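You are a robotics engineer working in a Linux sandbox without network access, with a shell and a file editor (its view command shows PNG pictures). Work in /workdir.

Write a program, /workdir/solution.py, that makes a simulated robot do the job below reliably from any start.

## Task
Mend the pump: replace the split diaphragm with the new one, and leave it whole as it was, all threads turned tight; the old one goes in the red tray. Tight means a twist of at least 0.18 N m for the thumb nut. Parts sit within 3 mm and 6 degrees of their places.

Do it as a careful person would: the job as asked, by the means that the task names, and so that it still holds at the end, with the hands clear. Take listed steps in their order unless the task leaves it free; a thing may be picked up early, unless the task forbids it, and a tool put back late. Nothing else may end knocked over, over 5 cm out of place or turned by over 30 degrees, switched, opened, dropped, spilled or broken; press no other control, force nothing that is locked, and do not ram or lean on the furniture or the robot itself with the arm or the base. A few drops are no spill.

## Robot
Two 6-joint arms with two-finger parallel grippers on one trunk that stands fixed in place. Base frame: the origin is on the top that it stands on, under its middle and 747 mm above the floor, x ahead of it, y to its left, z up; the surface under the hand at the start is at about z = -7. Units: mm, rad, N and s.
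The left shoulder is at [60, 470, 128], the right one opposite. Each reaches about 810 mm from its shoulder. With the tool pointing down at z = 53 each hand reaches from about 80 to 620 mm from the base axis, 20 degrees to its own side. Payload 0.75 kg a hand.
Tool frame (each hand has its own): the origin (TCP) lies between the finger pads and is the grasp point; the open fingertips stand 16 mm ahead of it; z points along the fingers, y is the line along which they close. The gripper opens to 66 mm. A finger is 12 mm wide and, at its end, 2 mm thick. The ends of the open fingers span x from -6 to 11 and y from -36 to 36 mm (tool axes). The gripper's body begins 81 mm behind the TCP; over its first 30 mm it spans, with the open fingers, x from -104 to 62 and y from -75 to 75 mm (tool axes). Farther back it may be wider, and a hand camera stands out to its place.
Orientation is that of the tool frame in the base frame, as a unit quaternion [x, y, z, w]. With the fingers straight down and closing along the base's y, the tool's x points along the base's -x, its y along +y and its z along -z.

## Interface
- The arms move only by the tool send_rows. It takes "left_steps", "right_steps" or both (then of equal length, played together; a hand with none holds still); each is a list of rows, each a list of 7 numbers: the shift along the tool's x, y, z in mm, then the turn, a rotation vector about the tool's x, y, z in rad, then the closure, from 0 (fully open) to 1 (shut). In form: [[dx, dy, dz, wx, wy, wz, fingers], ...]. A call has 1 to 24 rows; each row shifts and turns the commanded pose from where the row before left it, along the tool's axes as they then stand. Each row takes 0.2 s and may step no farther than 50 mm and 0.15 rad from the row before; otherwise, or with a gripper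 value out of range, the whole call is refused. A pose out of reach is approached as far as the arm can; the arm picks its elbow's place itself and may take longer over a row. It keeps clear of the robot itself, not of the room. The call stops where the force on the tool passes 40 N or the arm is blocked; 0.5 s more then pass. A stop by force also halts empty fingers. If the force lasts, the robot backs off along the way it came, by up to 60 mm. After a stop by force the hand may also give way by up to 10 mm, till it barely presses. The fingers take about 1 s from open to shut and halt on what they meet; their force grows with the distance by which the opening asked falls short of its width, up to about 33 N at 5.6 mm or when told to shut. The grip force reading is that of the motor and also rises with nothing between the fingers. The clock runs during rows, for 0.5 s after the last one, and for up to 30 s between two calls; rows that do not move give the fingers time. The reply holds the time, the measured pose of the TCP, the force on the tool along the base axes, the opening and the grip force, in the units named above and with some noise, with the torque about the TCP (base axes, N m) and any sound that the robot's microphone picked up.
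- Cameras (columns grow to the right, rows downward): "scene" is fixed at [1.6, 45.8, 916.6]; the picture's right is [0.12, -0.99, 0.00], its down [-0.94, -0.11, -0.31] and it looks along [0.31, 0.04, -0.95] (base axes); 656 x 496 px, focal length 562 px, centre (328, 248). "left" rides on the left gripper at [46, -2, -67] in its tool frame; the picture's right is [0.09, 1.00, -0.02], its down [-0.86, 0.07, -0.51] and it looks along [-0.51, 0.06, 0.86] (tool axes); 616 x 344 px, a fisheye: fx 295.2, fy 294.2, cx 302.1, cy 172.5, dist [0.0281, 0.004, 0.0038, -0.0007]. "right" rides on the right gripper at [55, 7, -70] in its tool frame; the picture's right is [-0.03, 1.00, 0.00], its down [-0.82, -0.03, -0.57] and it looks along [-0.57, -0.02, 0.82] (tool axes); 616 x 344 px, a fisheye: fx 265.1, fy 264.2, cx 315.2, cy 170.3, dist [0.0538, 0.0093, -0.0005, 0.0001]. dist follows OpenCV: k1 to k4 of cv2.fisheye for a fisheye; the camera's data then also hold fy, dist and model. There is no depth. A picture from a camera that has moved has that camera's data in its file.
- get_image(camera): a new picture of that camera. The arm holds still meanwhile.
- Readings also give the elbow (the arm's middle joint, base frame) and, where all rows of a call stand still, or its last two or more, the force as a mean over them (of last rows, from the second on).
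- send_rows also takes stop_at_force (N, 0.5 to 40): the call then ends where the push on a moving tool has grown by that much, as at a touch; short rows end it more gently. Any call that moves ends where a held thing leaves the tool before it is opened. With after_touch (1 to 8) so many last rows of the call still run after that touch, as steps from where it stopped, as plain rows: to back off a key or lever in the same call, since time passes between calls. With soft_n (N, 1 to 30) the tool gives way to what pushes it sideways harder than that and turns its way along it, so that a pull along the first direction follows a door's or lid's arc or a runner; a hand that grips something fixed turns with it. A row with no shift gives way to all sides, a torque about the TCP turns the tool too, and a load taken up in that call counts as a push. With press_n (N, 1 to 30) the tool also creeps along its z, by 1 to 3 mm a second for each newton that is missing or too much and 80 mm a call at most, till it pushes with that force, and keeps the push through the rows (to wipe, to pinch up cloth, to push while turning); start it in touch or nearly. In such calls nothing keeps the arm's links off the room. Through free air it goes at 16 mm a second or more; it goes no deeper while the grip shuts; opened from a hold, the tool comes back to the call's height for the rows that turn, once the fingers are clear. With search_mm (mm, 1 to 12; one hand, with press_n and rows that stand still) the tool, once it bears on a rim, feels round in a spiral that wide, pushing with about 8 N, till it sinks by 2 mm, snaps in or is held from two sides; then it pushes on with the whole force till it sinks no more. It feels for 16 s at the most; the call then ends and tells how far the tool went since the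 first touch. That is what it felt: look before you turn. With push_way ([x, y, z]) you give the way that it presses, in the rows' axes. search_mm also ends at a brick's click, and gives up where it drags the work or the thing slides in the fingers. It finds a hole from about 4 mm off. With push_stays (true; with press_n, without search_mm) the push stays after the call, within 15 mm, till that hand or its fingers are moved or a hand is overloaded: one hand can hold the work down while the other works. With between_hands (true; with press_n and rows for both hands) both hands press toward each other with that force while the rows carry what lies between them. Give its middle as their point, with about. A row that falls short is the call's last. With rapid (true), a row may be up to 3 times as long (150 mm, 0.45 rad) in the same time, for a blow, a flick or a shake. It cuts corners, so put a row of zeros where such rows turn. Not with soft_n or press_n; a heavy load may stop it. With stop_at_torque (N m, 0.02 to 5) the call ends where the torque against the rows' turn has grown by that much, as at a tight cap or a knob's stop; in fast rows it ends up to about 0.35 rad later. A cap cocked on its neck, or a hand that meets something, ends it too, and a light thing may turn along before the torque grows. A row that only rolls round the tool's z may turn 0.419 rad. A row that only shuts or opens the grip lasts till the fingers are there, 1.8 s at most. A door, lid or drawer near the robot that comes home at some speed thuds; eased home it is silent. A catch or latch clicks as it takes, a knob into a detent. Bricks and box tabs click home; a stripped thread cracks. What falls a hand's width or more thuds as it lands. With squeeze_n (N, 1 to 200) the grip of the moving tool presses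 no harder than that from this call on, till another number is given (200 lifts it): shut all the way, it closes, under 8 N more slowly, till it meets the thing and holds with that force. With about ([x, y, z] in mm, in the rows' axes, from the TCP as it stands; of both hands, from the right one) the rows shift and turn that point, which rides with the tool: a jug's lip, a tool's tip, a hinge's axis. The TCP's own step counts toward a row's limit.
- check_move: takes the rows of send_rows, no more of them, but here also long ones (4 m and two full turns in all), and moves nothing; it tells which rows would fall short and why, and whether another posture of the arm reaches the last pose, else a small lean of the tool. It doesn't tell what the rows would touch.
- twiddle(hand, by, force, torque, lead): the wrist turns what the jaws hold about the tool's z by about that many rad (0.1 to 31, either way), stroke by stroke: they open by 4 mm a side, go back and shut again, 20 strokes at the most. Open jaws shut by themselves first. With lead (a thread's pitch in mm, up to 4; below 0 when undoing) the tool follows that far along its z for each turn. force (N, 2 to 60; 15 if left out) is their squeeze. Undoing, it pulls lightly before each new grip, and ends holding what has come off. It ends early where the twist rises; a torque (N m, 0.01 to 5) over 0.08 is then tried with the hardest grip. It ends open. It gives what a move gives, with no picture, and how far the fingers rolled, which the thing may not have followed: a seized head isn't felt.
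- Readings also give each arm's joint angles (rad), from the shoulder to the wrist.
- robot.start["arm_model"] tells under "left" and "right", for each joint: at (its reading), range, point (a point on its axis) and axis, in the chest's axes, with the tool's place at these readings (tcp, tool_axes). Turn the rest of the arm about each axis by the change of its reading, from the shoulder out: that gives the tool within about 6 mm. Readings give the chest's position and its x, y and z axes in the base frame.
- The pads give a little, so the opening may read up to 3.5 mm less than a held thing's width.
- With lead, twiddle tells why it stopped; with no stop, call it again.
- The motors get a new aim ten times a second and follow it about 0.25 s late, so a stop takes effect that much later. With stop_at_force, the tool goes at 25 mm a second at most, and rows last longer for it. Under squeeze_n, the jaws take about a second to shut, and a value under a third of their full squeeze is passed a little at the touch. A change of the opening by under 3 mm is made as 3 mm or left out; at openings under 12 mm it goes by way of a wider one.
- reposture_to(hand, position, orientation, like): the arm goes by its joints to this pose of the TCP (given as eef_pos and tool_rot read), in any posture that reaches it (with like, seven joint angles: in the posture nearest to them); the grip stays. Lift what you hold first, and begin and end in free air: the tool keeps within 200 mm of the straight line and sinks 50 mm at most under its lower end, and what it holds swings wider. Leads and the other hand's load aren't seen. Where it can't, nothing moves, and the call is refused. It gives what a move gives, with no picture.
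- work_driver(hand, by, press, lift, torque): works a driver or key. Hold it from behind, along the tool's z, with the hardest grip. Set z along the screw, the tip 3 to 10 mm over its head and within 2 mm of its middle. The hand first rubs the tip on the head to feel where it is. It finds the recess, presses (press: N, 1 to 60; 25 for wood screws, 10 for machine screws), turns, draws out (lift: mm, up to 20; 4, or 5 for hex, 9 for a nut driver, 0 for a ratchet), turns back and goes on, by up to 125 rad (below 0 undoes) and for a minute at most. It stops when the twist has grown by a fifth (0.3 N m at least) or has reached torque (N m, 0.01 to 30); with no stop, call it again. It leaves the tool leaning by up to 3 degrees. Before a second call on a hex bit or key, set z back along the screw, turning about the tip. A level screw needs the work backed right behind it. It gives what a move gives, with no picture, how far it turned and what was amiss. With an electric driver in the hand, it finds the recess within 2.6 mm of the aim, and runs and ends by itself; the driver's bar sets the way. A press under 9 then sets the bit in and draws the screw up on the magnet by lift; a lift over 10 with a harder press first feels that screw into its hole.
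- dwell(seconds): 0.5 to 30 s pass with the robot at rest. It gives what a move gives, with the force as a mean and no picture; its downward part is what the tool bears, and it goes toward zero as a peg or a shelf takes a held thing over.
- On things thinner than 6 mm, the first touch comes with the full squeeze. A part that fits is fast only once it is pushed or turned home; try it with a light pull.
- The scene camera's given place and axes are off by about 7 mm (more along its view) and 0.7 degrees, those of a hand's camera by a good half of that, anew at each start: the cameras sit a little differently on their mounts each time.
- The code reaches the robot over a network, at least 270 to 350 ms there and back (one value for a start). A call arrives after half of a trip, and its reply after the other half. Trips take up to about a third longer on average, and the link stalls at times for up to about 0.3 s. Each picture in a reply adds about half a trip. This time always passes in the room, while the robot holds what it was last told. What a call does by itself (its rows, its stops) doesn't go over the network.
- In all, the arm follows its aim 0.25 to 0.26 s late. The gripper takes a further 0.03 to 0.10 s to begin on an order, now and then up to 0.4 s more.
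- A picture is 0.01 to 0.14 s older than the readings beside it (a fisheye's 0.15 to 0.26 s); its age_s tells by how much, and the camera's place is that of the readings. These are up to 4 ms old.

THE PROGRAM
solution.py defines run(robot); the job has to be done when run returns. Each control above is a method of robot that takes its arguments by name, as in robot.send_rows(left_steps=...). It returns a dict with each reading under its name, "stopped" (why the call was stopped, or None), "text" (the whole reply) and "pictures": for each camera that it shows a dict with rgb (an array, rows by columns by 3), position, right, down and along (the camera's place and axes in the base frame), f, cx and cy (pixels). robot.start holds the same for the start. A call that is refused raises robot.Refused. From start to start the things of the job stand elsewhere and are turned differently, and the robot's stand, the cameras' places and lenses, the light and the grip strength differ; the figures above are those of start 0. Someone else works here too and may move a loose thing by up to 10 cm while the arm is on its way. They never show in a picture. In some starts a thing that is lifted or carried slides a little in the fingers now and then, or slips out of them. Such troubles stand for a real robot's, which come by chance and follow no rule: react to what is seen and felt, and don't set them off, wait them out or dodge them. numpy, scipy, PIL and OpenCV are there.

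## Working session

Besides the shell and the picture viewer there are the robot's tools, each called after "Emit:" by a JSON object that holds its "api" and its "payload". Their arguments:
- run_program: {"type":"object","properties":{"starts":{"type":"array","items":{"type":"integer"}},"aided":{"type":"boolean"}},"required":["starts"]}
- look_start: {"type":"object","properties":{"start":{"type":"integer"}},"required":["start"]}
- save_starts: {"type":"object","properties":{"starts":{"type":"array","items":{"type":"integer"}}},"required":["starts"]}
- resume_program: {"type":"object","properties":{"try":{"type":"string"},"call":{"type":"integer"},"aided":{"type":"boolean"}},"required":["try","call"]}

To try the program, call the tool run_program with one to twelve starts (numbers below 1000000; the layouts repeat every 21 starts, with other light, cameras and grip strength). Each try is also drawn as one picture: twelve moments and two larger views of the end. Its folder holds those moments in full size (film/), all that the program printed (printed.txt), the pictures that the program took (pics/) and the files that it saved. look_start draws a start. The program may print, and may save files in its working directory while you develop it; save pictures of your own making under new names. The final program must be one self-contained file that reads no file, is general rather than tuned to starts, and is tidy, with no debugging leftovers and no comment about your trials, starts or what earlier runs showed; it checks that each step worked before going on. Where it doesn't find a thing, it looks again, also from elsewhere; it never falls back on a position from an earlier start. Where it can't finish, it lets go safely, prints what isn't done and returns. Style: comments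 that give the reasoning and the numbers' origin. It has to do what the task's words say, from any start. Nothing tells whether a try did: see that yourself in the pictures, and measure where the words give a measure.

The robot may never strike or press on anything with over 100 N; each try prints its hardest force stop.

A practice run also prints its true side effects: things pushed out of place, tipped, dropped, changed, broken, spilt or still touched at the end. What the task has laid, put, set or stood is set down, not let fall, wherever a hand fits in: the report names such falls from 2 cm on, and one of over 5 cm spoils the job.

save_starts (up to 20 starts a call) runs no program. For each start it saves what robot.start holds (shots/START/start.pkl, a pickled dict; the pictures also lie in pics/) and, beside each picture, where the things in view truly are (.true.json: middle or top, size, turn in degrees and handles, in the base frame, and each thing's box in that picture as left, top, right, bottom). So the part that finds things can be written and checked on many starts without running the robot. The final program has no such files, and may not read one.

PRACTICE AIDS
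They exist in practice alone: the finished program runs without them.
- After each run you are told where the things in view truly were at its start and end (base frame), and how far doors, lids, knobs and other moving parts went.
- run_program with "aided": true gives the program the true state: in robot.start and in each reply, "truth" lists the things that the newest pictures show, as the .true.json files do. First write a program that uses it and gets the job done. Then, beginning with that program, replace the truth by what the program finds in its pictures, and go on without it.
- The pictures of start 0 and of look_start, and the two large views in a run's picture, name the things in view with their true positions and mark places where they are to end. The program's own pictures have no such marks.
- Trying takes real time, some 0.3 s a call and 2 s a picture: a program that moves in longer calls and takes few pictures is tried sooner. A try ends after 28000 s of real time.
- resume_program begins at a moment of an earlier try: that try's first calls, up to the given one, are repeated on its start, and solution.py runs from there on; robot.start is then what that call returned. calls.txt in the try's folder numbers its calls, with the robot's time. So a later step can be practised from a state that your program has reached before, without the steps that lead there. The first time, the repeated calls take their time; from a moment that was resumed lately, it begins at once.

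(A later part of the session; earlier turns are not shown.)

```bash
cd /workdir && cat src/50_arm.py; cat src/45_search.py
```

```text
# ---------------------------------------------------------------- the arms

JOINTS = [0, 1, 3, 4, 5, 6]        # the third of the seven readings is a fixed joint
# Half of the band within which friction holds each joint while its aim moves (rad).
STICK = np.array([0.0025, 0.001, 0.007, 0.0025, 0.004, 0.0025])
SHOULDER = np.eye(6)[1]
STIFFNESS = np.array([43, 265, 227, 78, 37, 10.4])      # N m per rad
RUN_UP = np.array([-0.012, -0.02, -0.025, 0, 0, -0.025])   # each about twice that joint's jump
MIDDLING = np.array([0, 0.2, 1.7, 0, 1.27, 0])              # fingers down, 44 cm out
WIDEST = 66.0
EMPTY = 0.5                        # shut fingers read 0; on a squashed rubber stem, about 1.5


def pointing(yaw, lean=0.0):
    """Tool axes for fingers down and the camera looking along yaw; lean swings the tips that way."""
    return rot([0, 0, yaw]) @ rot([0, -lean, 0]) @ np.diag([-1.0, 1.0, -1.0])


def leaning(way, lean, roll):
    """Tool axes with the tips swung toward the heading `way`, then rolled about themselves."""
    return pointing(way, lean) @ rot([0, 0, -roll])


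def gaps_between(some, others):
    """The least gap between each of some sets of balls and each of the others."""
    flat = others.reshape(-1, 4)
    return np.array([((cdist(balls[:, :3], flat[:, :3]) - balls[:, 3:]).min(0) - flat[:, 3])
                     .reshape(len(others), -1).min(1) for balls in some])


class Arm:
    """One arm. Poses are true ones: the readings corrected by the world's calibration."""

    def __init__(self, robot, world, side):
        self.robot, self.world, self.side = robot, world, side
        start, model = robot.start, robot.start["arm_model"][side]
        chest = np.array(start["chest position"])
        self.zero, self.limits = np.array(model["at"])[JOINTS], np.array(model["range"])[JOINTS]
        self.pivots, self.axes = np.array(model["point"])[JOINTS] + chest, unit(np.array(model["axis"])[JOINTS])
        spins = [np.cross(np.eye(3), axis) for axis in self.axes]
        self.twists = np.array([np.pad(np.c_[K, -K @ p], ((0, 1), (0, 0))) for K, p in zip(spins, self.pivots)])
        self.home = frame(Rotation.from_matrix(np.transpose(model["tool_axes"])).as_matrix(),
                          np.array(model["tcp"]) + chest)
        self.rolling = np.eye(6)[5] * np.sign(self.axes[5, 2])
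        self.take(start)
        self.stated_mount = inv(self.read) @ Picture(start, side).read
        self.closure, self.heard, self._correction = 0.0, "", (None, None)
        self.forget_aim()
        world.arms[side] = self
        # The readings err by an offset in each joint, larger in the wrist, and a shift of the foot.
        world.reset(side + " joints", [0.012, 0.012, 0.012, 0.04, 0.04, 0.045, 5, 5, 4])
        world.reset(side + " mount", [4, 4, 5, 0.005, 0.005, 0.005])
        self.shake()

    @property
    def other(self):
        return self.world.arms["right" if self.side == "left" else "left"]

    @property
    def load(self):
        return next(iter(self.world.on(self.side)), None)

    def shake(self):
        """What the calibration leaves unexplained is new after every move."""
        self.world.reset(self.side + " play", [0.25, 0.25, 0.3, 0.002, 0.002, 0.002])

    def take(self, reply):
        side = self.side
        self.read = frame(Rotation.from_quat(reply[side + "_tool_rot"]).as_matrix(), reply[side + "_eef_pos"])
        coarse = np.array(reply[side + "_joint angles"])[JOINTS]
        # The position is read more finely than the joints, so it sharpens their angles.
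        T, J = self.chain(coarse)
        self.q = coarse + J[:3].T @ np.linalg.solve(J[:3] @ J[:3].T + 3e3 * np.eye(3), self.read[:3, 3] - T[:3, 3])
        self.width = reply[side + "_grip_width"]
        self.force = np.array(reply[side + "_contact_force"])  #DEV
        self.twist = reply[side + "_wrist_torque"][2]

    def chain(self, q):
        """The tool's pose and Jacobian at joint angles q, or at each of a stack of them."""
        angle = (q - self.zero)[..., None, None]
        turns = np.eye(4) + np.sin(angle) * self.twists + (1 - np.cos(angle)) * (self.twists @ self.twists)
        for i in range(1, 6):
            turns[..., i, :, :] = turns[..., i - 1, :, :] @ turns[..., i, :, :]
        T = turns[..., 5, :, :] @ self.home
        axes, pivots = (np.einsum("...ijk,ik->...ij", turns[..., :3, :3], v) for v in (self.axes, self.pivots))
        levers = T[..., None, :3, 3] - pivots - turns[..., :3, 3]
        return T, np.concatenate([np.cross(axes, levers), axes], -1).swapaxes(-1, -2)

    def true_chain(self, q):
        errors = self.world[self.side + " joints"]
        T, J = self.chain(q + errors[:6])
        return at(*errors[6:]) @ T, J

    def corrected(self, q, read):
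        """Where the tool truly is when the joints read q and the tool's pose reads `read`."""
        key = self.world[self.side + " joints"].tobytes() + q.tobytes()
        if self._correction[0] != key:
            self._correction = key, self.true_chain(q)[0] @ inv(self.chain(q)[0])
        return self._correction[1] @ read @ from_six(self.world[self.side + " play"])

    @property
    def pose(self):
        return self.corrected(self.q, self.read)

    @property
    def mount(self):
        return self.stated_mount @ from_six(self.world[self.side + " mount"])

    def balls(self, q, width=None):
        """The hand and forearm at a stack of joint readings, as balls in the base frame."""
        T, J = self.true_chain(np.atleast_2d(q))
        finger = FINGER_BALLS + [0, (self.width if width is None else width) / 2, 0, 0]
        hand = np.vstack([finger, finger * [1, -1, 1, 1], [*carry(self.stated_mount, [0, 0, -10]), 15], BODY_BALLS])
        places = carry(T, hand[:, :3])
        to_elbow = J[:, None, 3:, 3] * np.sign(self.axes[3] @ (self.pivots[2] - self.pivots[4]))
        places = np.hstack([places, places[:, -1:] + FOREARM[:, :1] * to_elbow])
        return np.dstack([places, np.broadcast_to(np.r_[hand[:, 3], FOREARM[:, 1]], places.shape[:2])])

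    def solve(self, poses, near=None, planning=False):
        """The joint readings at which the tool truly is at each pose, and which are in reach. Plans
        keep some reach to spare, for a closer look will shift them."""
        errors = self.world[self.side + " joints"]
        poses = at(*-errors[6:]) @ np.reshape(poses, (-1, 4, 4))
        if near is None:                                  # a middling posture, swung round to the pose
            near = np.tile(MIDDLING, (len(poses), 1))
            near[:, 0] = self.bearing(poses[:, :3, 3]) * np.sign(self.axes[0, 2])
            rest = self.chain(near)[0].swapaxes(1, 2)[:, :2, :3] @ poses[:, :3, :2]
            near[:, 5] = np.arctan2(rest[:, 0, 1] - rest[:, 1, 0], rest[:, 0, 0] + rest[:, 1, 1]) * self.rolling[5]
        q = np.atleast_2d(near) + errors[:6]
        for _ in range(14):
            now, J = self.chain(q)
            miss = np.c_[(poses - now)[:, :3, 3], np.cross(now[:, :3, :3], poses[:, :3, :3], axis=1).sum(2) / 2]
            step = np.linalg.solve(J + 1e-9 * np.eye(6), miss[..., None])[..., 0]
            longest = np.abs(step).max(1)
            q = q + step / np.maximum(1, longest / 0.4)[:, None]
            if longest.max() < 1e-4:
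                break
        q = wrap(q - errors[:6])
        # A nearly straight elbow or wrist makes the arm hard to aim, so those are kept bent.
        low = np.maximum(self.limits[:, 0], [-np.pi, -np.pi, 0.43, -1.42, 0.18, -np.pi])
        high = np.minimum(self.limits[:, 1], [np.pi, np.pi, np.pi, 1.42, np.pi, np.pi])
        margin = np.array([0.07, 0.07, 0.12, 0.12, 0.12, 0.25]) if planning else 0.02
        fits = np.all((q > low + margin) & (q < high - margin), 1) & (longest < 1e-3)
        # The robot lets the gripper's rail come no nearer to the shoulder, as check_move tells.
        rail = carry(poses, BODY_BALLS[:12, :3])
        return q, fits & np.all((self.radius(rail) > 131 + 6 * planning) | (rail[..., 2] > 220), 1)

    def joints_for(self, T, near=None):
        q, ok = self.solve(T, near)
        if not ok[0]:
            raise Failed("a pose is out of reach")
        return q[0]

    def bearing(self, point):
        """The heading from the shoulder to a point."""
        return np.arctan2(point[..., 1] - self.pivots[0, 1], point[..., 0] - self.pivots[0, 0])

    def radius(self, point):
        """How far out from the shoulder a point is."""
        return np.linalg.norm(point[..., :2] - self.pivots[0, :2], axis=-1)

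    def look(self):
        picture = self.world.photograph(self.robot, self.side)
        self.read = picture.read @ inv(self.stated_mount)
        return picture

    def slack(self, q):
        """Half of the band within which friction holds each joint; the shoulder's grows with reach."""
        return STICK + 4e-5 * self.radius(self.chain(q)[0][:3, 3]) * SHOULDER

    def lead(self, q, edge):
        """How far the aims must be ahead of q; edge is where in its band each joint is (-1 to 1)."""
        return self.bias + (edge - SHOULDER) * self.slack(q)

    def forget_aim(self):
        """The robot has set the commanded pose to the measured one."""
        self.aim, self.bias, self.pressing = self.q.copy(), 0.01 * SHOULDER, False
        self.edge = SHOULDER - self.bias / self.slack(self.q)

    def send(self, aims, **options):
        """Plays joint aims, one row for each, or more where a row can't be that long."""
        rows, last = [], self.chain(self.aim)[0]
        for aim in aims:
            T = self.chain(aim)[0]
            step = to_six(inv(last) @ T)
            n = int(max(np.linalg.norm(step[:3]) / 49, np.linalg.norm(step[3:]) / 0.148)) + 1
            rows += [np.r_[rot(step[3:] * i / n).T @ step[:3], step[3:]] / n for i in range(n)]
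            last = T
        return self.send_rows(rows, aims[-1], **options)

    def send_rows(self, rows, aim, **options):
        """Plays rows. A stop that was not asked for, or the loss of the load, fails the step."""
        for i in range(0, len(rows), 24):
            steps = {self.side + "_steps": [np.r_[row, self.closure].round(6).tolist() for row in rows[i:i + 24]]}
            if self.other.pressing:                       # rows of zeros keep its push alive
                steps[self.other.side + "_steps"] = [[0.0] * 6 + [self.other.closure]] * len(rows[i:i + 24])
            reply = self.robot.send_rows(**steps, **options)
            self.heard += " ".join(line for line in reply["text"].splitlines() if "heard" in line)
            self.take(reply)
            self.other.take(reply)
            self.shake()
            log("call", self, dict(steps, **options), reply)  #DEV
            if reply["stopped"]:
                break
        self.aim = np.array(aim)
        for arm in (self, self.other):
            if "now the measured one" in reply["text"] or not arm.pressing and (
                    arm is not self or np.abs(arm.aim - arm.q).max() > 0.25):
                arm.forget_aim()
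        if self.load and self.closure == 1 and (self.width < EMPTY or "left the tool" in (reply["stopped"] or "")):
            name, T = self.load, self.world.pose(self.load)
            self.world.put(name, "table", at(*T[:2, 3], 0, heading(T)))
            raise Failed(f"the {name} slipped out of the fingers")
        if reply["stopped"] and not options:
            raise Failed(f"the {self.side} arm was stopped: {reply['stopped']}")
        return reply

    def press(self, force):
        """Bears down with the fingertips. The aims are set off joint by joint, by torque over
        stiffness; an aim that merely lay lower would push a leaning hand sideways as hard."""
        T, J = self.chain(self.q)
        lever = J[2] + np.cross(J[3:].T, TIP * T[:3, 2])[:, 2]
        give = -force * lever / 1000 / STIFFNESS
        self.edge = np.clip(give / 0.005, -1, 1)
        aim = self.q + give + self.lead(self.q, self.edge)
        self.pressing = True
        reply = self.send(np.linspace(self.aim, aim, 5)[[1, 2, 3, 4, 4]])
        self.pressing &= force > 0
        return reply

    def play(self, path, learn=0.6):
        """Takes the joints along a path, leading each by its friction, and learns from the miss."""
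        aims, first, last, edge = [], self.q, self.q, self.edge
        for q in path:
            edge = np.where(abs(q - last) > 0.0004, np.sign(q - last), edge)
            aims.append(q + self.lead(q, edge))
            last = q
        # Left at the edge of its band a joint creeps on, so the aims ease off at the end.
        self.edge = np.clip(edge, -0.5, 0.5)
        reply = self.send(aims + [aims[-1], last + self.lead(last, self.edge)])
        if learn:
            stuck = (abs(edge) == 1) & (abs(self.q - first) < 0.3 * abs(last - first))
            self.bias = self.bias + np.clip(learn * (last - self.q), -0.02, 0.02) + 0.001 * stuck * edge
        log("move", self, last)  #DEV
        return reply

    def route(self, poses, step):
        """Joint readings along a way through the poses that swings round the shoulder."""
        path, first = [self.q], self.pose
        for T in poses:
            ends, goal = np.array([first, T])[:, :3, 3], self.joints_for(T)
            n = int(max(np.linalg.norm(ends[1] - ends[0]) / step, np.abs(goal - path[-1])[3:].max() / 0.13)) + 1
            bearing, radius, z = np.linspace(*np.c_[self.bearing(ends), self.radius(ends), ends[:, 2]], n + 1)[1:].T
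            between = np.linspace(path[-1], goal, n + 1)[1:]
            stops = self.true_chain(between)[0]
            stops[:, :3, 3] = np.c_[self.pivots[0, :2] + radius[:, None] * np.c_[np.cos(bearing), np.sin(bearing)], z]
            exact, ok = self.solve(stops, between)
            path += [*np.where((ok & (abs(exact - between)[:, 5] < 1.5))[:, None], exact, between), goal]
            first = T
        return path[1:-1]                                 # each corner is there twice, so it isn't cut

    def move(self, *poses, step=25.0, **options):
        """A move through the poses; the end is right to within a millimetre or two."""
        return self.play(self.route(poses, step), **options)

    def downward(self, q):
        """The turn of the shoulder that lowers the tool by 1 mm."""
        return SHOULDER / -self.chain(q)[1][2, 1]

    def sink(self, depth):
        """Lowers the tool by the shoulder alone, so that no other joint jumps; returns how far it went."""
        height = self.pose[2, 3]
        self.play([self.q + part * depth * self.downward(self.q) for part in (0.3, 0.6, 1)], learn=0)
        return height - self.pose[2, 3]

    def touch_down(self, gap):
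        """Sinks until something bears the tool or its load; tells whether that was about `gap` lower."""
        while gap > -10:
            step = self.sink(np.clip(gap + 1, 4.5, 9))
            gap -= step
            if step < 2:
                return gap < 6
        return False

    def is_at(self, goal, points, side):
        miss = np.subtract(*carry(self.chain(np.array([self.q, goal]))[0], points))
        log("gap", -miss.ravel())  #DEV
        return np.hypot(miss[:, 0], miss[:, 1]).max() < side and abs(miss[:, 2].mean()) < max(side, 1.3)

    def home_in(self, goal, points, side, tries):
        """Brings the joints to goal more finely than nudges can. A joint at rest breaks loose with a
        jump worth 2 mm, so all take the same run-up from above, until its end has been learnt."""
        T, J = self.chain(goal)
        J = J[:3] + np.cross(J[3:].T, T[:3, :3] @ points.mean(0)).T
        away = RUN_UP.copy()
        away[3:5] = np.linalg.solve(J[:2, 3:5], -J[:2] @ away)
        for _ in range(tries):
            self.play([goal + part * away for part in (0.5, 1, 1, 0.65, 0.3, 0)], learn=0.4)
            if self.is_at(goal, points, side):
                break

    def settle(self, T, within):
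        """Brings the fingertips to where they would be with the tool at T."""
        goal, tips = self.joints_for(T, self.q), np.array([[0, 0, TIP]])
        if not self.is_at(goal, tips, within):
            self.home_in(goal, tips, within, 3)
            if not self.is_at(goal, tips, 4.5):           # twice a free joint's jump
                raise Failed(f"something is in the way of the {self.side} hand")

    def roll(self, angle, speed=0.4, **options):
        """Turns the last joint alone; positive is anticlockwise seen from above."""
        n = int(abs(angle) / speed) + 1
        return self.send_rows([[0, 0, 0, 0, 0, -angle / n]] * n, self.aim + angle * self.rolling, **options)

    def open(self, width=WIDEST):
        self.closure = float(np.clip(1 - width / WIDEST, 0, 1))
        return self.send_rows(np.zeros((2, 6)), self.aim)



# ---------------------------------------------------------------- finding things by their colours

CELL = 2.0                                                  # mm, of maps of the table


def grid(low, high):
    return np.stack(np.meshgrid(*(np.arange(a, b, CELL) for a, b in zip(low, high)), indexing="ij"), -1)


GROUND = grid((-40, -420), (620, 660))                      # all that the hands can reach


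def tint_of(rgb):
    """Brightness and colour relative to the table's."""
    return np.log((rgb + DARK) / (np.array(PAINT["table"]) + DARK)) @ OPPONENT.T


class Plan:
    """A picture laid out as a map of the table, less what the arms and known things hide."""

    def __init__(self, world, picture, ignore=()):
        self.world, self.picture, self.view = world, picture, inv(world.camera(picture))
        uv = np.stack(np.meshgrid(*(np.arange(1.5, n, 4) for n in picture.size)), -1)
        pixels = uv.reshape(-1, 2)
        rays = picture.rays(pixels)
        depth = trace([world.in_view(picture, name) for name in world.things if name not in ignore], rays)[0]
        depth = np.minimum(depth, 3000) * (picture.inside(pixels) & ~world.hidden_by_arms(picture)(pixels, 2000 * rays))
        self.depth = cv2.resize(depth.reshape(uv.shape[:2]).astype(np.float32), tuple(picture.size),
                                interpolation=cv2.INTER_NEAREST)
        self.rgb = cv2.GaussianBlur(picture.rgb, (0, 0), 0.8)
        self.light = self.find_light(GROUND[::4, ::4])

    def find_light(self, places):
        """A map of how bare table looks. Most of the ground between the arms is that, and the light
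        changes only slowly from place to place, so what departs from its surroundings is left out."""
        colours, seen = self.flat(self.rgb + 1, places)
        between = seen & (places[..., 0] < 450) & (abs(places[..., 1] - 80) < 420)
        some = colours[between] if between.any() else colours.reshape(-1, 3)
        light = typical = np.median(some[some.sum(1) >= np.percentile(some.sum(1), 25)], 0)
        for _ in range(6):
            off = (tint_of(colours) - tint_of(light)) / [0.35, 0.12, 0.12]
            weight = seen * np.exp(-(off ** 2).sum(2))
            sums = cv2.GaussianBlur(np.dstack([weight[..., None] * colours, weight]), (0, 0), 5)
            light = (sums[..., :3] + 0.02 * typical) / (sums[..., 3:] + 0.02)
        return cv2.resize(np.float32(light), GROUND.shape[1::-1])

    def tint(self, places, height=0.0):
        """How places so high over the table differ from bare table, and whether the camera sees them."""
        colours, seen = self.flat(self.rgb, places, height)
        return tint_of(colours * PAINT["table"] / sample(self.light, (places - GROUND[0, 0])[..., ::-1] / CELL)), seen

    def flat(self, image, places, height=0.0):
        """An image's values at places so high over the table, and whether the camera sees them."""
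        X = carry(self.view, np.dstack([places, np.full(places.shape[:2], self.world.table + height)]))
        uv = np.clip(self.picture.project(X), -9, 999)
        return sample(image, uv), sample(self.depth, uv) > np.linalg.norm(X, axis=2) + 12

    def evidence(self, mark, places):
        """Two maps: how much each place looks like a mark's paint, and how little like its surroundings."""
        tint, seen = self.tint(places, mark[6])
        wanted = tint_of(COLOURS[int(mark[7])])
        weights = np.array([0.5 if np.hypot(*wanted[1:]) > 0.3 else 1.0, 1, 1])   # a colour outlasts glare
        along = np.maximum(tint * weights @ unit(wanted * weights), 0)
        purity = along / (np.linalg.norm(tint * weights, axis=2) + 1e-6)
        like = np.minimum(along / np.linalg.norm(wanted * weights) / 0.8, 1) * purity ** 4
        gaudy = np.clip(np.linalg.norm(tint[..., 1:], axis=2) - 0.6, 0, 0.5)       # dark folds of a cloth
        return like * seen, np.where(seen, np.maximum(like, gaudy), 0.5), seen

    def filled(self, mark, T):
        """The shares of a mark at T that are seen to have its paint, and seen not to."""
        inside = grid(-0.8 * np.array(mark[3:5]), 0.8 * np.array(mark[3:5]))
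        like, _, seen = self.evidence(mark, inside @ T[:2, :2].T + T[:2, 3])
        return (like > 0.5).mean(), (seen & (like <= 0.5)).mean()

    def search(self, marks, headings, centre, radius, least):
        """The likeliest poses for a thing: each mark's paint inside it, and none in a ring round it."""
        cells = int(max(np.hypot(abs(m[1]) + m[3], abs(m[2]) + m[4]) + 45 for m in marks) / CELL)
        places = grid(*np.clip([np.add(centre, way * (radius + CELL * cells)) for way in (-1, 1)],
                               GROUND[0, 0], GROUND[-1, -1]))
        around = CELL * np.mgrid[-cells:cells + 1, -cells:cells + 1, :1].reshape(3, -1).T
        scores = np.zeros((len(headings),) + places.shape[:2], np.float32)
        for mark in marks:
            like, unlike, _ = np.float32(self.evidence(mark, places))
            side = 3 + 0.5 * (mark[6] - mark[5])             # seen at a slant, its side shows too
            for score, yaw in zip(scores, headings):
                out = Shape([[*mark[:5], -999, 999, 0, 0]]).distance(carry(at(yaw=-yaw), around))
                for image, area in ((like, out < 0), (-unlike, (out > side) & (out < side + 6))):
                    score += cv2.filter2D(image, -1, area.reshape(2 * cells + 1, -1) / area.sum()) / len(marks)
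        # At the map's rim any dark patch that it cuts off looks like a small thing.
        best = np.pad(scores.max(0)[12:-12, 12:-12], 12) * (np.linalg.norm(places - centre, axis=2) < radius)
        for _ in range(3):
            cell = np.unravel_index(best.argmax(), best.shape)
            if best[cell] < least:
                return
            yaw = headings[scores[:, cell[0], cell[1]].argmax()]
            log("search", best[cell], places[cell], np.degrees(yaw))  #DEV
            yield at(*places[cell], 0, yaw)
            best[np.linalg.norm(places - places[cell], axis=2) < 25] = 0

    def cluttered(self):
        """Where the ground is seen not to be bare table, and where it is seen at all."""
        tint, seen = self.tint(GROUND)
        return seen & ((np.linalg.norm(tint[..., 1:], axis=2) > 0.22) | (tint[..., 0] < -0.7)), seen
```

```bash
cd /workdir && cat src/30_parts.py src/40_world.py
```

```text
# ---------------------------------------------------------------- the things, in mm at size 1
# Measured from hand-camera pictures. The pump's x runs from its nozzle to its coil.

STUD_X, STUD_TOP, DECK, ROOF = 68.0, 72.0, 12.0, 61.0
FEET = np.array([61.0, 22.0])      # how far out they stand
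PITCH, THREAD = 1.0, 6.2           # of the studs: rise per turn, and the length that a nut engages
STUDS = {"near nut": -STUD_X, "far nut": STUD_X}

COVER = Shape([box(-80, 80, -28.6, 28.6, 0, 49, "cover"), box(-75.5, 75.5, -29, 29, 5.5, 42.5, "wood")]
              + [disc(x, 0, 3.7, 48.9, 49.05, "black") for x in STUDS.values()]
              + [box(x - 1.25, x + 1.25, -18, 18, 49, 49.4, "vent") for x in range(-36, 37, 8)], 3.0)
NUT = Shape([disc(0, 0, 12.55, 3, 13, "brass"), disc(0, 0, 7.5, 0, 3, "brass"),
             disc(0, 0, 3.3, 12.9, 13.05, "hole"), disc(0, 0, 3.3, -0.06, -0.05, "hole")])
CHASSIS = Shape([box(37.7, 60.1, -9.3, 9.3, DECK, 48.9, "copper"), box(40, 57.7, -19.85, 19.85, DECK, 46, "iron"),
                 box(-24.9, 6.6, -15.75, 15.75, DECK, 22, "blue"), disc(-9, 0, 11, 22, 27.8, "blue"),
                 disc(-13.5, 0, 3, 27.7, 28, "white"), disc(-4.5, 0, 3, 27.7, 28, "white"),
                 box(-79, 79, -29, 29, 4, DECK, "cream"), box(-92, -79, -3, 3, 5, 11, "blue", False),
                 disc(-45, 0, 6.4, DECK, 34, "cream"), disc(-45, 0, 3.0, 34, 52.4, "steel")]
                + [disc(x, 0, 4.5, DECK, 56.1, "cream") for x in STUDS.values()]
                + [disc(x, 0, 2.7, 56.1, 71, "steel") for x in STUDS.values()], 2.5)
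KEEPER = Shape([disc(0, 0, 8, 0, 13.5, "red")])
LEVER = Shape([box(29, 41.9, -7.9, 7.9, 0, 13.7, "cover"), box(-44.5, 29, -7.9, 7.9, 0, 8, "white"),
               disc(0, 0, 3.9, 7.9, 8.05, "hole"), disc(-36, 0, 3.9, 7.9, 8.05, "hole")])
OLD, NEW = (Shape([disc(0, 0, 14.4, 0, 10.4, paint), disc(0, 0, 2.9, 10.4, 22, paint)])
            for paint in ("worn", "rubber"))
TRAY = Shape([box(-55, 55, -45, 45, 0, 4, "red", False)]
             + [box(x - 3, x + 3, -47, 47, 0, 21, "red") for x in (-54, 54)]
             + [box(-57, 57, y - 3, y + 3, 0, 21, "red") for y in (-44, 44)], 4.0)
# The leaflet is an A3 sheet that leans back at 62 degrees from its foot; here a flight of steps.
LEAFLET = Shape([box(-215, 215, 0.53 * z, 195, 0, z + 30, "cream") for z in range(0, 270, 30)])
# The robot's pole, which leans back, and each arm's base plate and shoulder, in the base frame.
STAND = Shape([disc(0, 0, 52, 0, 60, "iron"), disc(0, 0, 38, 0, 115, "iron")]
              + [disc(15 - 0.3 * z, 0, 32, z, z + 100, "iron") for z in range(100, 600, 100)]
              + [solid for y in (-470, 470) for solid in (box(-150, 165, y - 105, y + 105, 0, 15, "iron"),
                                                          disc(60, y, 80, 0, 170, "iron"))])


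class Part(NamedTuple):
    shape: Shape
    seat: tuple                    # where its foot sits in the pump
    entry: float                   # the height of its foot when it meets what it goes over
    across: float                  # its width where it is gripped
    tips: float                    # how far above its foot the fingertips are then
    holes: tuple = (0,)            # where along its x it goes over pins; round parts have one

    @property
    def is_round(self):
        return len(self.holes) == 1


PARTS = {"old diaphragm": Part(OLD, (-9, 0, 22), 28.0, 5.8, 13.0),
         "new diaphragm": Part(NEW, (-9, 0, 22), 28.0, 5.8, 13.0),      # by the stem: its body squashes
         "lever": Part(LEVER, (-9, 0, 34), 52.4, 15.8, 2.0, (-36, 0)),
         "keeper": Part(KEEPER, (-45, 0, 42), 52.4, 16.0, 6.0),         # well above the lever, which is as wide
         "cover": Part(COVER, (0, 0, DECK), STUD_TOP - 46.2, 58.0, 33.0, (-STUD_X, STUD_X)),
         "pump": Part(CHASSIS, (0, 0, 0), 0.0, 58.0, 4.0, (-STUD_X, STUD_X)),
         **{name: Part(NUT, (x, 0, ROOF), STUD_TOP, 25.0, 3.0) for name, x in STUDS.items()}}
PUSH_FITS = ("keeper", "old diaphragm", "new diaphragm")

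# Patches of colour by which each thing is first found.
MARKS = {name: part.shape.solids[[0, 2, 3] if name == "lever" else [0]] for name, part in PARTS.items()}
MARKS.update({"pump": CHASSIS.solids[:3], "tray": [box(-55, 55, -45, 45, 0, 14, "red")],
              "leaflet": [box(x - 40, x + 40, 23, 41, 20, 61, "cover") for x in (-152, 48, 150)]})

# One finger's outline in the tool frame, y counted outward from the gripping face.
FINGER = np.array([(-19.1, 4.83, -31.8), (-1.6, 0, 16.1), (8.3, 0, 16.1), (8.3, 1.8, 16.1),
                   (15.85, 18.4, -21.8)])
FINGER_ROOT = np.array([(23, 23, -30), (23, 90, -30), (-24, 90, -66), (-26, 6, -60)])
TIP = 16.0
# The hand as balls (x, y, z, radius) in the tool frame, for keeping clear of things.
FINGER_BALLS = np.array([(0.5, 2, 12.5, 3.5), (6, 2, 12.5, 3.5), (-1.5, 4, 4, 4.5), (6.5, 4, 4, 4.5),
                         (-4, 7, -7, 6), (7.5, 7, -7, 6), (-8, 11, -21, 9), (8, 11, -21, 9),
                         (-15, 15, -43, 14), (15, 15, -43, 14)])
BODY_BALLS = np.array([(x, y, -77, 19) for x in (-6, 14) for y in (-62, -38, -13, 13, 38, 62)]
                      + [(-6, 0, -110, 36), (-52, 0, -122, 22), (-73, 0, -115, 30), (-96, 0, -108, 28),
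                         (0, 0, -155, 32), (0, 0, -200, 36)])
FOREARM = np.array([(back, 34) for back in range(45, 300, 45)])     # from the wrist back; radius
WRIST = -1 - len(FOREARM)                                           # its place among an arm's balls


# ---------------------------------------------------------------- what the robot knows

MOVED = 130.0                      # someone may move a thing by 100 mm; the rest is for doubt


class Failed(Exception):
    """A step can't be done."""


class Thing(NamedTuple):
    shape: Shape
    scaled: bool                   # whether it shares the pump's size
    parent: str
    anchor: np.ndarray


class World:
    """A Kalman filter over the arms' calibration, the parts' size and every thing's pose.

    A thing's pose is parent * anchor * small unknown step; the parent is the table, the pump or
    a hand. Pictures update it through the edges of the shapes.
    """

    def __init__(self):
        self.x, self.doubt, self.where = np.zeros(0), np.zeros((0, 0)), {}
        self.things, self.arms, self.lost = {}, {}, set()
        self.reset("table", [6.0], -5.0)                 # the top's height, known to about 1 cm
        self.reset("size", [0.05], 1.0)                  # all pump parts share one size
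        self.scene_error = np.zeros(2)                   # the shift that sets that camera right

    def remember(self):
        return self.x.copy(), self.doubt.copy(), dict(self.things)

    def recall(self, memory):
        self.x, self.doubt, self.things = (item.copy() for item in memory)

    def reset(self, name, sigma, value=0.0):
        if name not in self.where:
            n = len(sigma)
            self.where[name] = slice(len(self.x), len(self.x) + n)
            self.x, self.doubt = np.pad(self.x, (0, n)), np.pad(self.doubt, (0, n))
        s = self.where[name]
        self.doubt[s], self.doubt[:, s] = 0, 0
        self.x[s], self.doubt[s, s] = value, np.diag(np.square(sigma))

    def __getitem__(self, name):
        return self.x[self.where[name]]

    @property
    def size(self):
        return self["size"][0]

    @property
    def table(self):
        return self["table"][0]

    def loosen(self, name, shift=0.0, lift=0.0, tilt=0.0, turn=0.0):
        """Admits that a thing may have moved, along and about its own axes."""
        s = self.where[name]
        sigma = np.r_[np.broadcast_to(shift, 2), lift, np.broadcast_to(tilt, 2), turn]
        self.doubt[s, s] += np.diag(sigma ** 2)

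    def add(self, name, shape, parent, anchor, scaled=True, **doubt):
        self.things[name] = Thing(shape, scaled, parent, anchor)
        self.put(name, parent, anchor, **doubt)

    def put(self, name, parent, anchor, **doubt):
        self.things[name] = self.things[name]._replace(parent=parent, anchor=anchor)
        self.reset(name, np.zeros(6))
        self.loosen(name, **doubt)

    def hand_to(self, name, parent, **doubt):
        """Leaves a thing where it is, but lets it ride with another parent from now on."""
        anchor = inv(self.pose(parent)) @ self.pose(name)
        if parent == "pump":
            anchor[:3, 3] /= self.size
        self.put(name, parent, anchor, **doubt)

    def on(self, parent):
        """All that rides with a parent, directly or not."""
        names = [name for name, thing in self.things.items() if thing.parent == parent]
        return names + [rider for name in names for rider in self.on(name)]

    def scale(self, name):
        return self.size if self.things[name].scaled else 1.0

    def pose(self, name):
        if name == "table":
            return frame(np.eye(3), [0, 0, self.table])
        if name in self.arms:
            return self.arms[name].pose
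        thing = self.things[name]
        anchor = thing.anchor
        if thing.parent == "pump":
            anchor = frame(anchor[:3, :3], anchor[:3, 3] * self.size)
        return self.pose(thing.parent) @ anchor @ from_six(self[name])

    def photograph(self, robot, camera):
        picture = Picture(robot.get_image(camera=camera), camera)
        picture.joints = {side: arm.q for side, arm in self.arms.items()}
        log("picture", picture)  #DEV
        return picture

    def camera(self, picture):
        if picture.name == "scene":
            return at(*self.scene_error) @ picture.read
        arm = self.arms[picture.name]
        return arm.corrected(picture.joints[arm.side], picture.read @ inv(arm.stated_mount)) @ arm.mount

    def in_view(self, picture, name):
        return self.things[name].shape, inv(self.camera(picture)) @ self.pose(name), self.scale(name)

    def _fit(self, picture, get_edges, get_transform, need, rounds):
        """One filter update from edges; kept only if the share `need` of them was found."""
        prior, active = self.x, np.flatnonzero(self.doubt.diagonal() > 0)
        root = np.zeros((len(prior), len(active)))
        root[active] = np.linalg.cholesky(self.doubt[np.ix_(active, active)] + 1e-14 * np.eye(len(active)))
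        white, share = None, 0.0
        for _ in range(rounds):
            edges, around, T = get_edges(), self.x, get_transform()
            if edges["known"].sum() < 10:
                share = np.nan
                break
            X, points = carry(T, edges["point"]), np.c_[edges["point"], np.ones(len(edges["uv"]))]
            lens = np.stack([picture.project(X + step) - edges["uv"] for step in 0.01 * np.eye(3)], -1) * 100
            change = np.zeros((3, 4, len(prior)))
            for i in active:
                self.x = around + 1e-5 * (np.arange(len(prior)) == i)
                change[..., i] = (get_transform() - T)[:3] * 1e5
            flow = lens @ np.einsum("ijk,nj->nik", change @ root, points)
            _, strength, modes = np.linalg.svd(flow.reshape(-1, len(active)), full_matrices=False)
            modes = modes[:7][strength[:7] > 1e-3].T     # a pose and a size: seven ways to move
            flow = flow @ modes
            start = None if white is None else modes.T @ white
            if start is not None:
                edges["uv"] = edges["uv"] - flow @ start
            u, left, _, support = align(picture, edges, flow, start)
            white = modes @ u
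            self.x = prior + root @ white
            share = share_found(picture, edges, edges["uv"] + flow @ u)
            picture.fits.pop() if start is not None else 0  #DEV
            picture.fits.append(dict(edges, uv=edges["uv"] + flow @ u, sup=support, u=u))  #DEV
            if np.abs(flow @ (u if start is None else u - start)).max() < 2.5:
                break
        if not share >= need:
            self.x = prior
        else:
            gain = root @ modes
            self.doubt = self.doubt - gain @ (np.eye(len(u)) - left) @ gain.T
        return share

    def see(self, picture, name, need=0.5):
        """Updates what is known from one thing's edges; returns the share of them found."""
        names = list(self.things)

        def edges():
            scene = [self.in_view(picture, other) for other in names]
            return visible_edges(picture, scene, names.index(name), self.hidden_by_arms(picture))

        def transform():
            _, T, size = self.in_view(picture, name)
            return T * [size, size, size, 1]

        plain = 0.67 if name == "old diaphragm" else 1.0     # it is nearly the table's grey
        share = self._fit(picture, edges, transform, need * plain, 3) / plain
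        log("see", picture, name, share)  #DEV
        return share

    def see_whole(self, picture, name):
        """As see, but a closed pump is seen by its nuts and then its cover, whose vents look all alike."""
        outside = [part for part in (*STUDS, "cover") if part in self.on(name)]
        shares = np.array([self.see(picture, part, 0.6 if part in STUDS else 0.5) for part in outside or [name]])
        return 0.0 if np.isnan(shares).all() else np.nanmean(shares)

    def see_fingers(self, picture):
        """Finds the camera's true place on the hand from the outline of the fingers."""
        arm = self.arms[picture.name]
        ends = np.array([(FINGER[k:k + 2] + [0, arm.width / 2, 0]) * [1, side, 1]
                         for side in (-1, 1) for k in (0, 1, 3)])
        ends[:3] = ends[:3, ::-1].copy()                 # so that all normals point outward
        t = np.linspace(0.1, 0.9, 16)[None, :, None]
        points = (ends[:, :1] + t * (ends[:, 1:] - ends[:, :1])).reshape(-1, 3)
        tangents = np.repeat(unit(ends[:, 1] - ends[:, 0]), 16, 0)

        def edges():
            uv, ahead = (picture.project(carry(inv(arm.mount), p)) for p in (points, points + tangents))
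            return {"point": points, "uv": uv, "normal": unit((ahead - uv)[:, ::-1] * [1, -1]),
                    "contrast": np.tile([1.0, 0, 0], (len(uv), 1)), "known": np.ones(len(uv), bool),
                    "number": np.arange(len(uv)) // 16}

        share = self._fit(picture, edges, lambda: inv(arm.mount), 0.85, 3)
        log("see", picture, "fingers", share)  #DEV
        return share >= 0.85

    def hidden_by_arms(self, picture):
        mask = np.zeros(picture.size[::-1], np.uint8)
        if picture.name in self.arms:
            arm = self.arms[picture.name]
            corners = np.vstack([FINGER, FINGER_ROOT]) + [0, arm.width / 2, 0]
            rim = np.vstack([np.linspace(corners[i - 1], c, 8) for i, c in enumerate(corners)])
            for side in (-1, 1):
                uv = picture.project(carry(inv(arm.mount), rim * [1, side, 1]))
                cv2.fillPoly(mask, [np.round(uv).astype(np.int32)], 1)
            mask = cv2.dilate(mask, np.ones((7, 7), np.uint8))
        picture.mask = mask  #DEV
        balls = np.vstack([self.arms[side].balls(q)[0] for side, q in picture.joints.items() if side != picture.name])
        centres = carry(inv(self.camera(picture)), balls[:, :3])

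        def hidden(uv, X):
            part = np.clip(X @ centres.T / (X * X).sum(1)[:, None], 0, 1)
            behind_arm = np.linalg.norm(part[..., None] * X[:, None] - centres, axis=2) < balls[:, 3]
            return (sample(mask, uv[None])[0] > 0) | behind_arm.any(1)

        return hidden

    def distance(self, points, names):
        """How far each point is from the nearest of some things."""
        gaps = np.full(len(points), np.inf)
        for name in names:
            local = carry(inv(self.pose(name)), points) / self.scale(name)
            gaps = np.minimum(gaps, self.things[name].shape.distance(local) * self.scale(name))
        return gaps

    def room(self, balls, ignore=()):
        """The least gap between each set of balls and the table with all that stands on it."""
        flat = balls.reshape(-1, 4)
        gaps = np.minimum(flat[:, 2] - self.table, self.distance(flat[:, :3], set(self.on("table")) - set(ignore)))
        return (gaps - flat[:, 3]).reshape(balls.shape[:2]).min(1)

    def seat(self, name):
        return self.pose("pump") @ at(*np.multiply(PARTS[name].seat, self.size))

    def in_pump(self, name):
        """Where a part's foot is in the pump, at size 1."""
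        return (inv(self.pose("pump")) @ self.pose(name))[:3, 3] / self.size

    def raised(self, name):
        """How far a nut stands above the cover."""
        return self.in_pump(name)[2] - ROOF

    def thread(self, name, raised, lift):
        """Takes a nut to be on its stud, so far raised, give or take lift. Loose, it rides on the thread."""
        self.put(name, "pump", at(STUDS[name], 0, ROOF + np.clip(raised, 0, THREAD + PITCH)), shift=0.3, lift=lift)

    def candidates(self, picture, name, centre, radius, level=0.0):
        """Where its colours suggest that a thing lies: on the table or, at some level, on the pump."""
        riders, turns = self.on(name), np.radians(np.arange(-180, 180, 4))
        marks = [] if "cover" in riders else list(MARKS[name])
        for rider in riders:
            if "cover" not in riders or rider in ("cover", *STUDS):
                x, _, z = PARTS[rider].seat
                marks.append(MARKS[rider][0] + [0, x, 0, 0, 0, z, z, 0, 0])
        if name == "leaflet":                            # it faces the robot
            turns = turns[abs(turns) < 0.7]
        elif name == "tray" or "cover" in [name] + riders:   # these look the same either way round
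            turns = turns[abs(turns) < np.pi / 2]
        elif PARTS[name].is_round:
            turns = np.zeros(1)
        # The tray is all one colour and scores 0.7 or more, where an orange cloth stays under 0.4.
        plan = Plan(self, picture, [name] + riders + (["pump"] + self.on("pump") if level else []))
        return plan.search(np.add(marks, [0, 0, 0, 0, 0, level, level, 0, 0]), heading(self.pose(name)) + turns,
                           centre, radius, 0.5 if name == "tray" else 0.2)

    def lay(self, name, T, shift):
        """Takes a thing to lie on the table at T, give or take shift."""
        spare = name == "new diaphragm"                  # it may lie on its board, which is 8 mm thick
        turn = 0 if name in PARTS and PARTS[name].is_round else min(0.07, 0.02 * shift)
        self.put(name, "table", at(*T[:2, 3], 3 * spare, heading(T)), shift=shift, turn=turn,
                 lift=5 if spare else 0.5 * (name != "pump"))

    def recognise(self, picture, name, near=None, shift=4.0, enough=0.7):
        """Finds a thing that lies on the table: where it was, close by, or where it has been put."""
        before, was = self.remember(), self.pose(name)
        centre = (was if near is None else near)[:2, 3]
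        if name == "tray":                               # its colour places it well enough
            # Past a load too little of it may show to find it afresh; then it need only be no less red.
            red, other = Plan(self, picture, [name]).filled(MARKS[name][0], was)
            if self.on(picture.name) and other < max(red / 5, 0.07) and (near is None or red > 0.15):
                return True
            T = next(self.candidates(picture, name, centre, MOVED), None)
            if T is not None:
                self.lay(name, T, shift)
            return T is not None

        def guesses():
            yield from (None, was)
            yield from self.candidates(picture, name, centre, MOVED)

        best, kept = 0.5, before
        for rank, guess in enumerate(guesses()):
            if guess is not None:
                self.lay(name, guess, shift)
            share = self.see_whole(picture, name) - 0.04 * min(rank, 2)
            if share > best:
                best, kept = share, self.remember()
            self.recall(before)
            if best > enough:
                break
        self.recall(kept)
        return kept is not before

    def resting(self, name, R):
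        """A part's pose when it is turned by R and its lowest point is at height 0."""
        return frame(R, [0, 0, -(PARTS[name].shape.points() @ R[2]).min() * self.size])

    def on_pins(self, pictures, name):
        """Whether a part is on its pins in the pump, at whatever height."""
        before, part = self.remember(), PARTS[name]
        best, kept = 0.65, before
        for height in np.linspace(part.seat[2], part.entry, 3):
            self.put(name, "pump", at(*part.seat[:2], height), shift=1, lift=2, tilt=0.05, turn=0.02 * (not part.is_round))
            share = np.mean([np.nan_to_num(self.see(picture, name), nan=0.4) for picture in pictures])
            if share > best:
                best, kept = share, self.remember()
            self.recall(before)
        self.recall(kept)
        log("on pins", name, best, self.in_pump(name))  #DEV
        if kept is not before and np.hypot(*(self.in_pump(name) - part.seat)[:2]) > 3:
            self.hand_to(name, "table", shift=1, lift=1, tilt=0.05)      # it merely lies there
        return kept is not before

    def examine(self, pictures, name, place, level=0.0):
        """Tells how a small part lies: on its foot, askew on an edge, on its side or on its head."""
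        before, is_round, mark = self.remember(), PARTS[name].is_round, MARKS[name][0]
        place = next(self.candidates(pictures[0], name, place[:2, 3], 20, level), place)
        pivot = self.size * np.array([mark[1], 0, mark[6] / 2])      # the middle of the patch that was found
        best, kept = 0.65, before
        for tilt in (0, 0.6, np.pi / 2, 2.3, np.pi) if is_round else (0, np.pi / 2, -np.pi / 2, np.pi):
            for yaw in [0] if is_round and tilt % np.pi == 0 else np.arange(10) * np.pi / 5:
                T = self.resting(name, rot([0, 0, heading(place) + yaw]) @ rot([tilt, 0, 0]))
                T[:2, 3] = (carry(place, pivot) - carry(T, pivot))[:2]
                self.put(name, "table", at(z=level) @ T, shift=4, lift=4, tilt=0.2 * (tilt % np.pi > 0),
                         turn=0.2 * (not is_round))
                share = self.see(pictures[0], name)
                if share > 0.5:
                    share = np.mean([share] + [np.nan_to_num(self.see(other, name), nan=0.4) for other in pictures[1:]])
                    share -= 0.06 * abs(tilt) ** 0.5         # on its foot is likeliest
                if share > best:
                    best, kept = share, self.remember()
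                self.recall(before)
            log("examine", name, tilt, best)  #DEV
            if best > 0.9:
                break
        self.recall(kept)
        if name == "keeper" and kept is not before:       # its outline is the same either way up
            over = frame(rot([np.pi, 0, 0]), [0, 0, mark[6] * self.size])
            if self.hollow(pictures, self.pose(name) @ over) > self.hollow(pictures, self.pose(name)):
                self.put(name, "table", inv(self.pose("table")) @ self.pose(name) @ over, shift=1, lift=1, tilt=0.05)
        return kept is not before

    def hollow(self, pictures, T):
        """How surely there is a hole in a keeper's foot at T: it shows about half as bright as its rim."""
        evidence = 0.0
        for picture in pictures:
            view = inv(self.camera(picture)) @ T
            X = carry(view, [(0, 0, 0), (6, 0, 0), (-6, 0, 0), (0, 6, 0), (0, -6, 0)])
            middle, *rim = np.log(sample(picture.rgb, picture.project(X)[None])[0].mean(1) + DARK)
            evidence += max(unit(X[0]) @ view[:3, 2] - 0.2, 0) * (np.median(rim) - middle - 0.2)
        log("hollow", evidence)  #DEV
        return evidence
```

```bash
cd /workdir && cat dev/l.sh; ls runs/054_start35 | head -20; grep -n "STEP\|FAILED" runs/054_start35/out.txt | tail -20
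```

```text
#!/bin/bash
# log lines lo..hi of a run
awk -v a=$2 -v b=$3 '$1>=a && $1<=b' /workdir/runs/$1/out.txt | grep -vE "${4:-  miss|# gap|settle}" | sed -E 's/ tilt 0 yaw.*//; s/ tilt 0.0//; s/ s [01]\.[0-9]+//; s/ in table //; s/..stops so far.*//' | cut -c1-165
calls.txt
ck_0.pkl
ck_1.pkl
ck_10.pkl
ck_11.pkl
ck_12.pkl
ck_2.pkl
ck_3.pkl
ck_4.pkl
ck_5.pkl
ck_6.pkl
ck_7.pkl
ck_8.pkl
ck_9.pkl
film
film.png
log.pkl
out.txt
ov
pics
1:0 ## STEP 0 find the things t 0 cpu 0
55:23 ## STEP 1 get both hands to the pump t 50.3 cpu 9
113:51 ## STEP 2 take the near nut off t 124.8 cpu 18
315:160 ## STEP 3 take the far nut off t 349.2 cpu 24
486:249 ## STEP 4 take the cover off t 553.1 cpu 29
523:270 ## STEP 5 look into the pump t 594.9 cpu 30
533:273 ## STEP 6 take the keeper out t 599.6 cpu 30
594:308 ## STEP 7 take the lever out t 685.2 cpu 36
635:331 ## STEP 8 take the old diaphragm out t 733.2 cpu 37
684:354 ## STEP 9 put the old diaphragm in the tray t 797.8 cpu 48
713:372 ## STEP 10 fit the new diaphragm t 845.6 cpu 50
831:424 ## STEP 11 fit the lever t 954.7 cpu 53
900:455 ## STEP 12 fit the keeper t 1015.4 cpu 56
979:492 # FAILED the left arm was stopped: stopped in row 4 (left hand): the force on the tool passed its limit at 40 N (the readings are from after the stop); the commanded pose is now the measured one
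1056:511 # FAILED the fingers have missed the keeper
1164:553 # FAILED the keeper has moved
1210:562 # FAILED the right hand can't get at the keeper
1278:574 # FAILED the keeper is not where it was
1337:585 # FAILED the right hand can't get at the keeper
```

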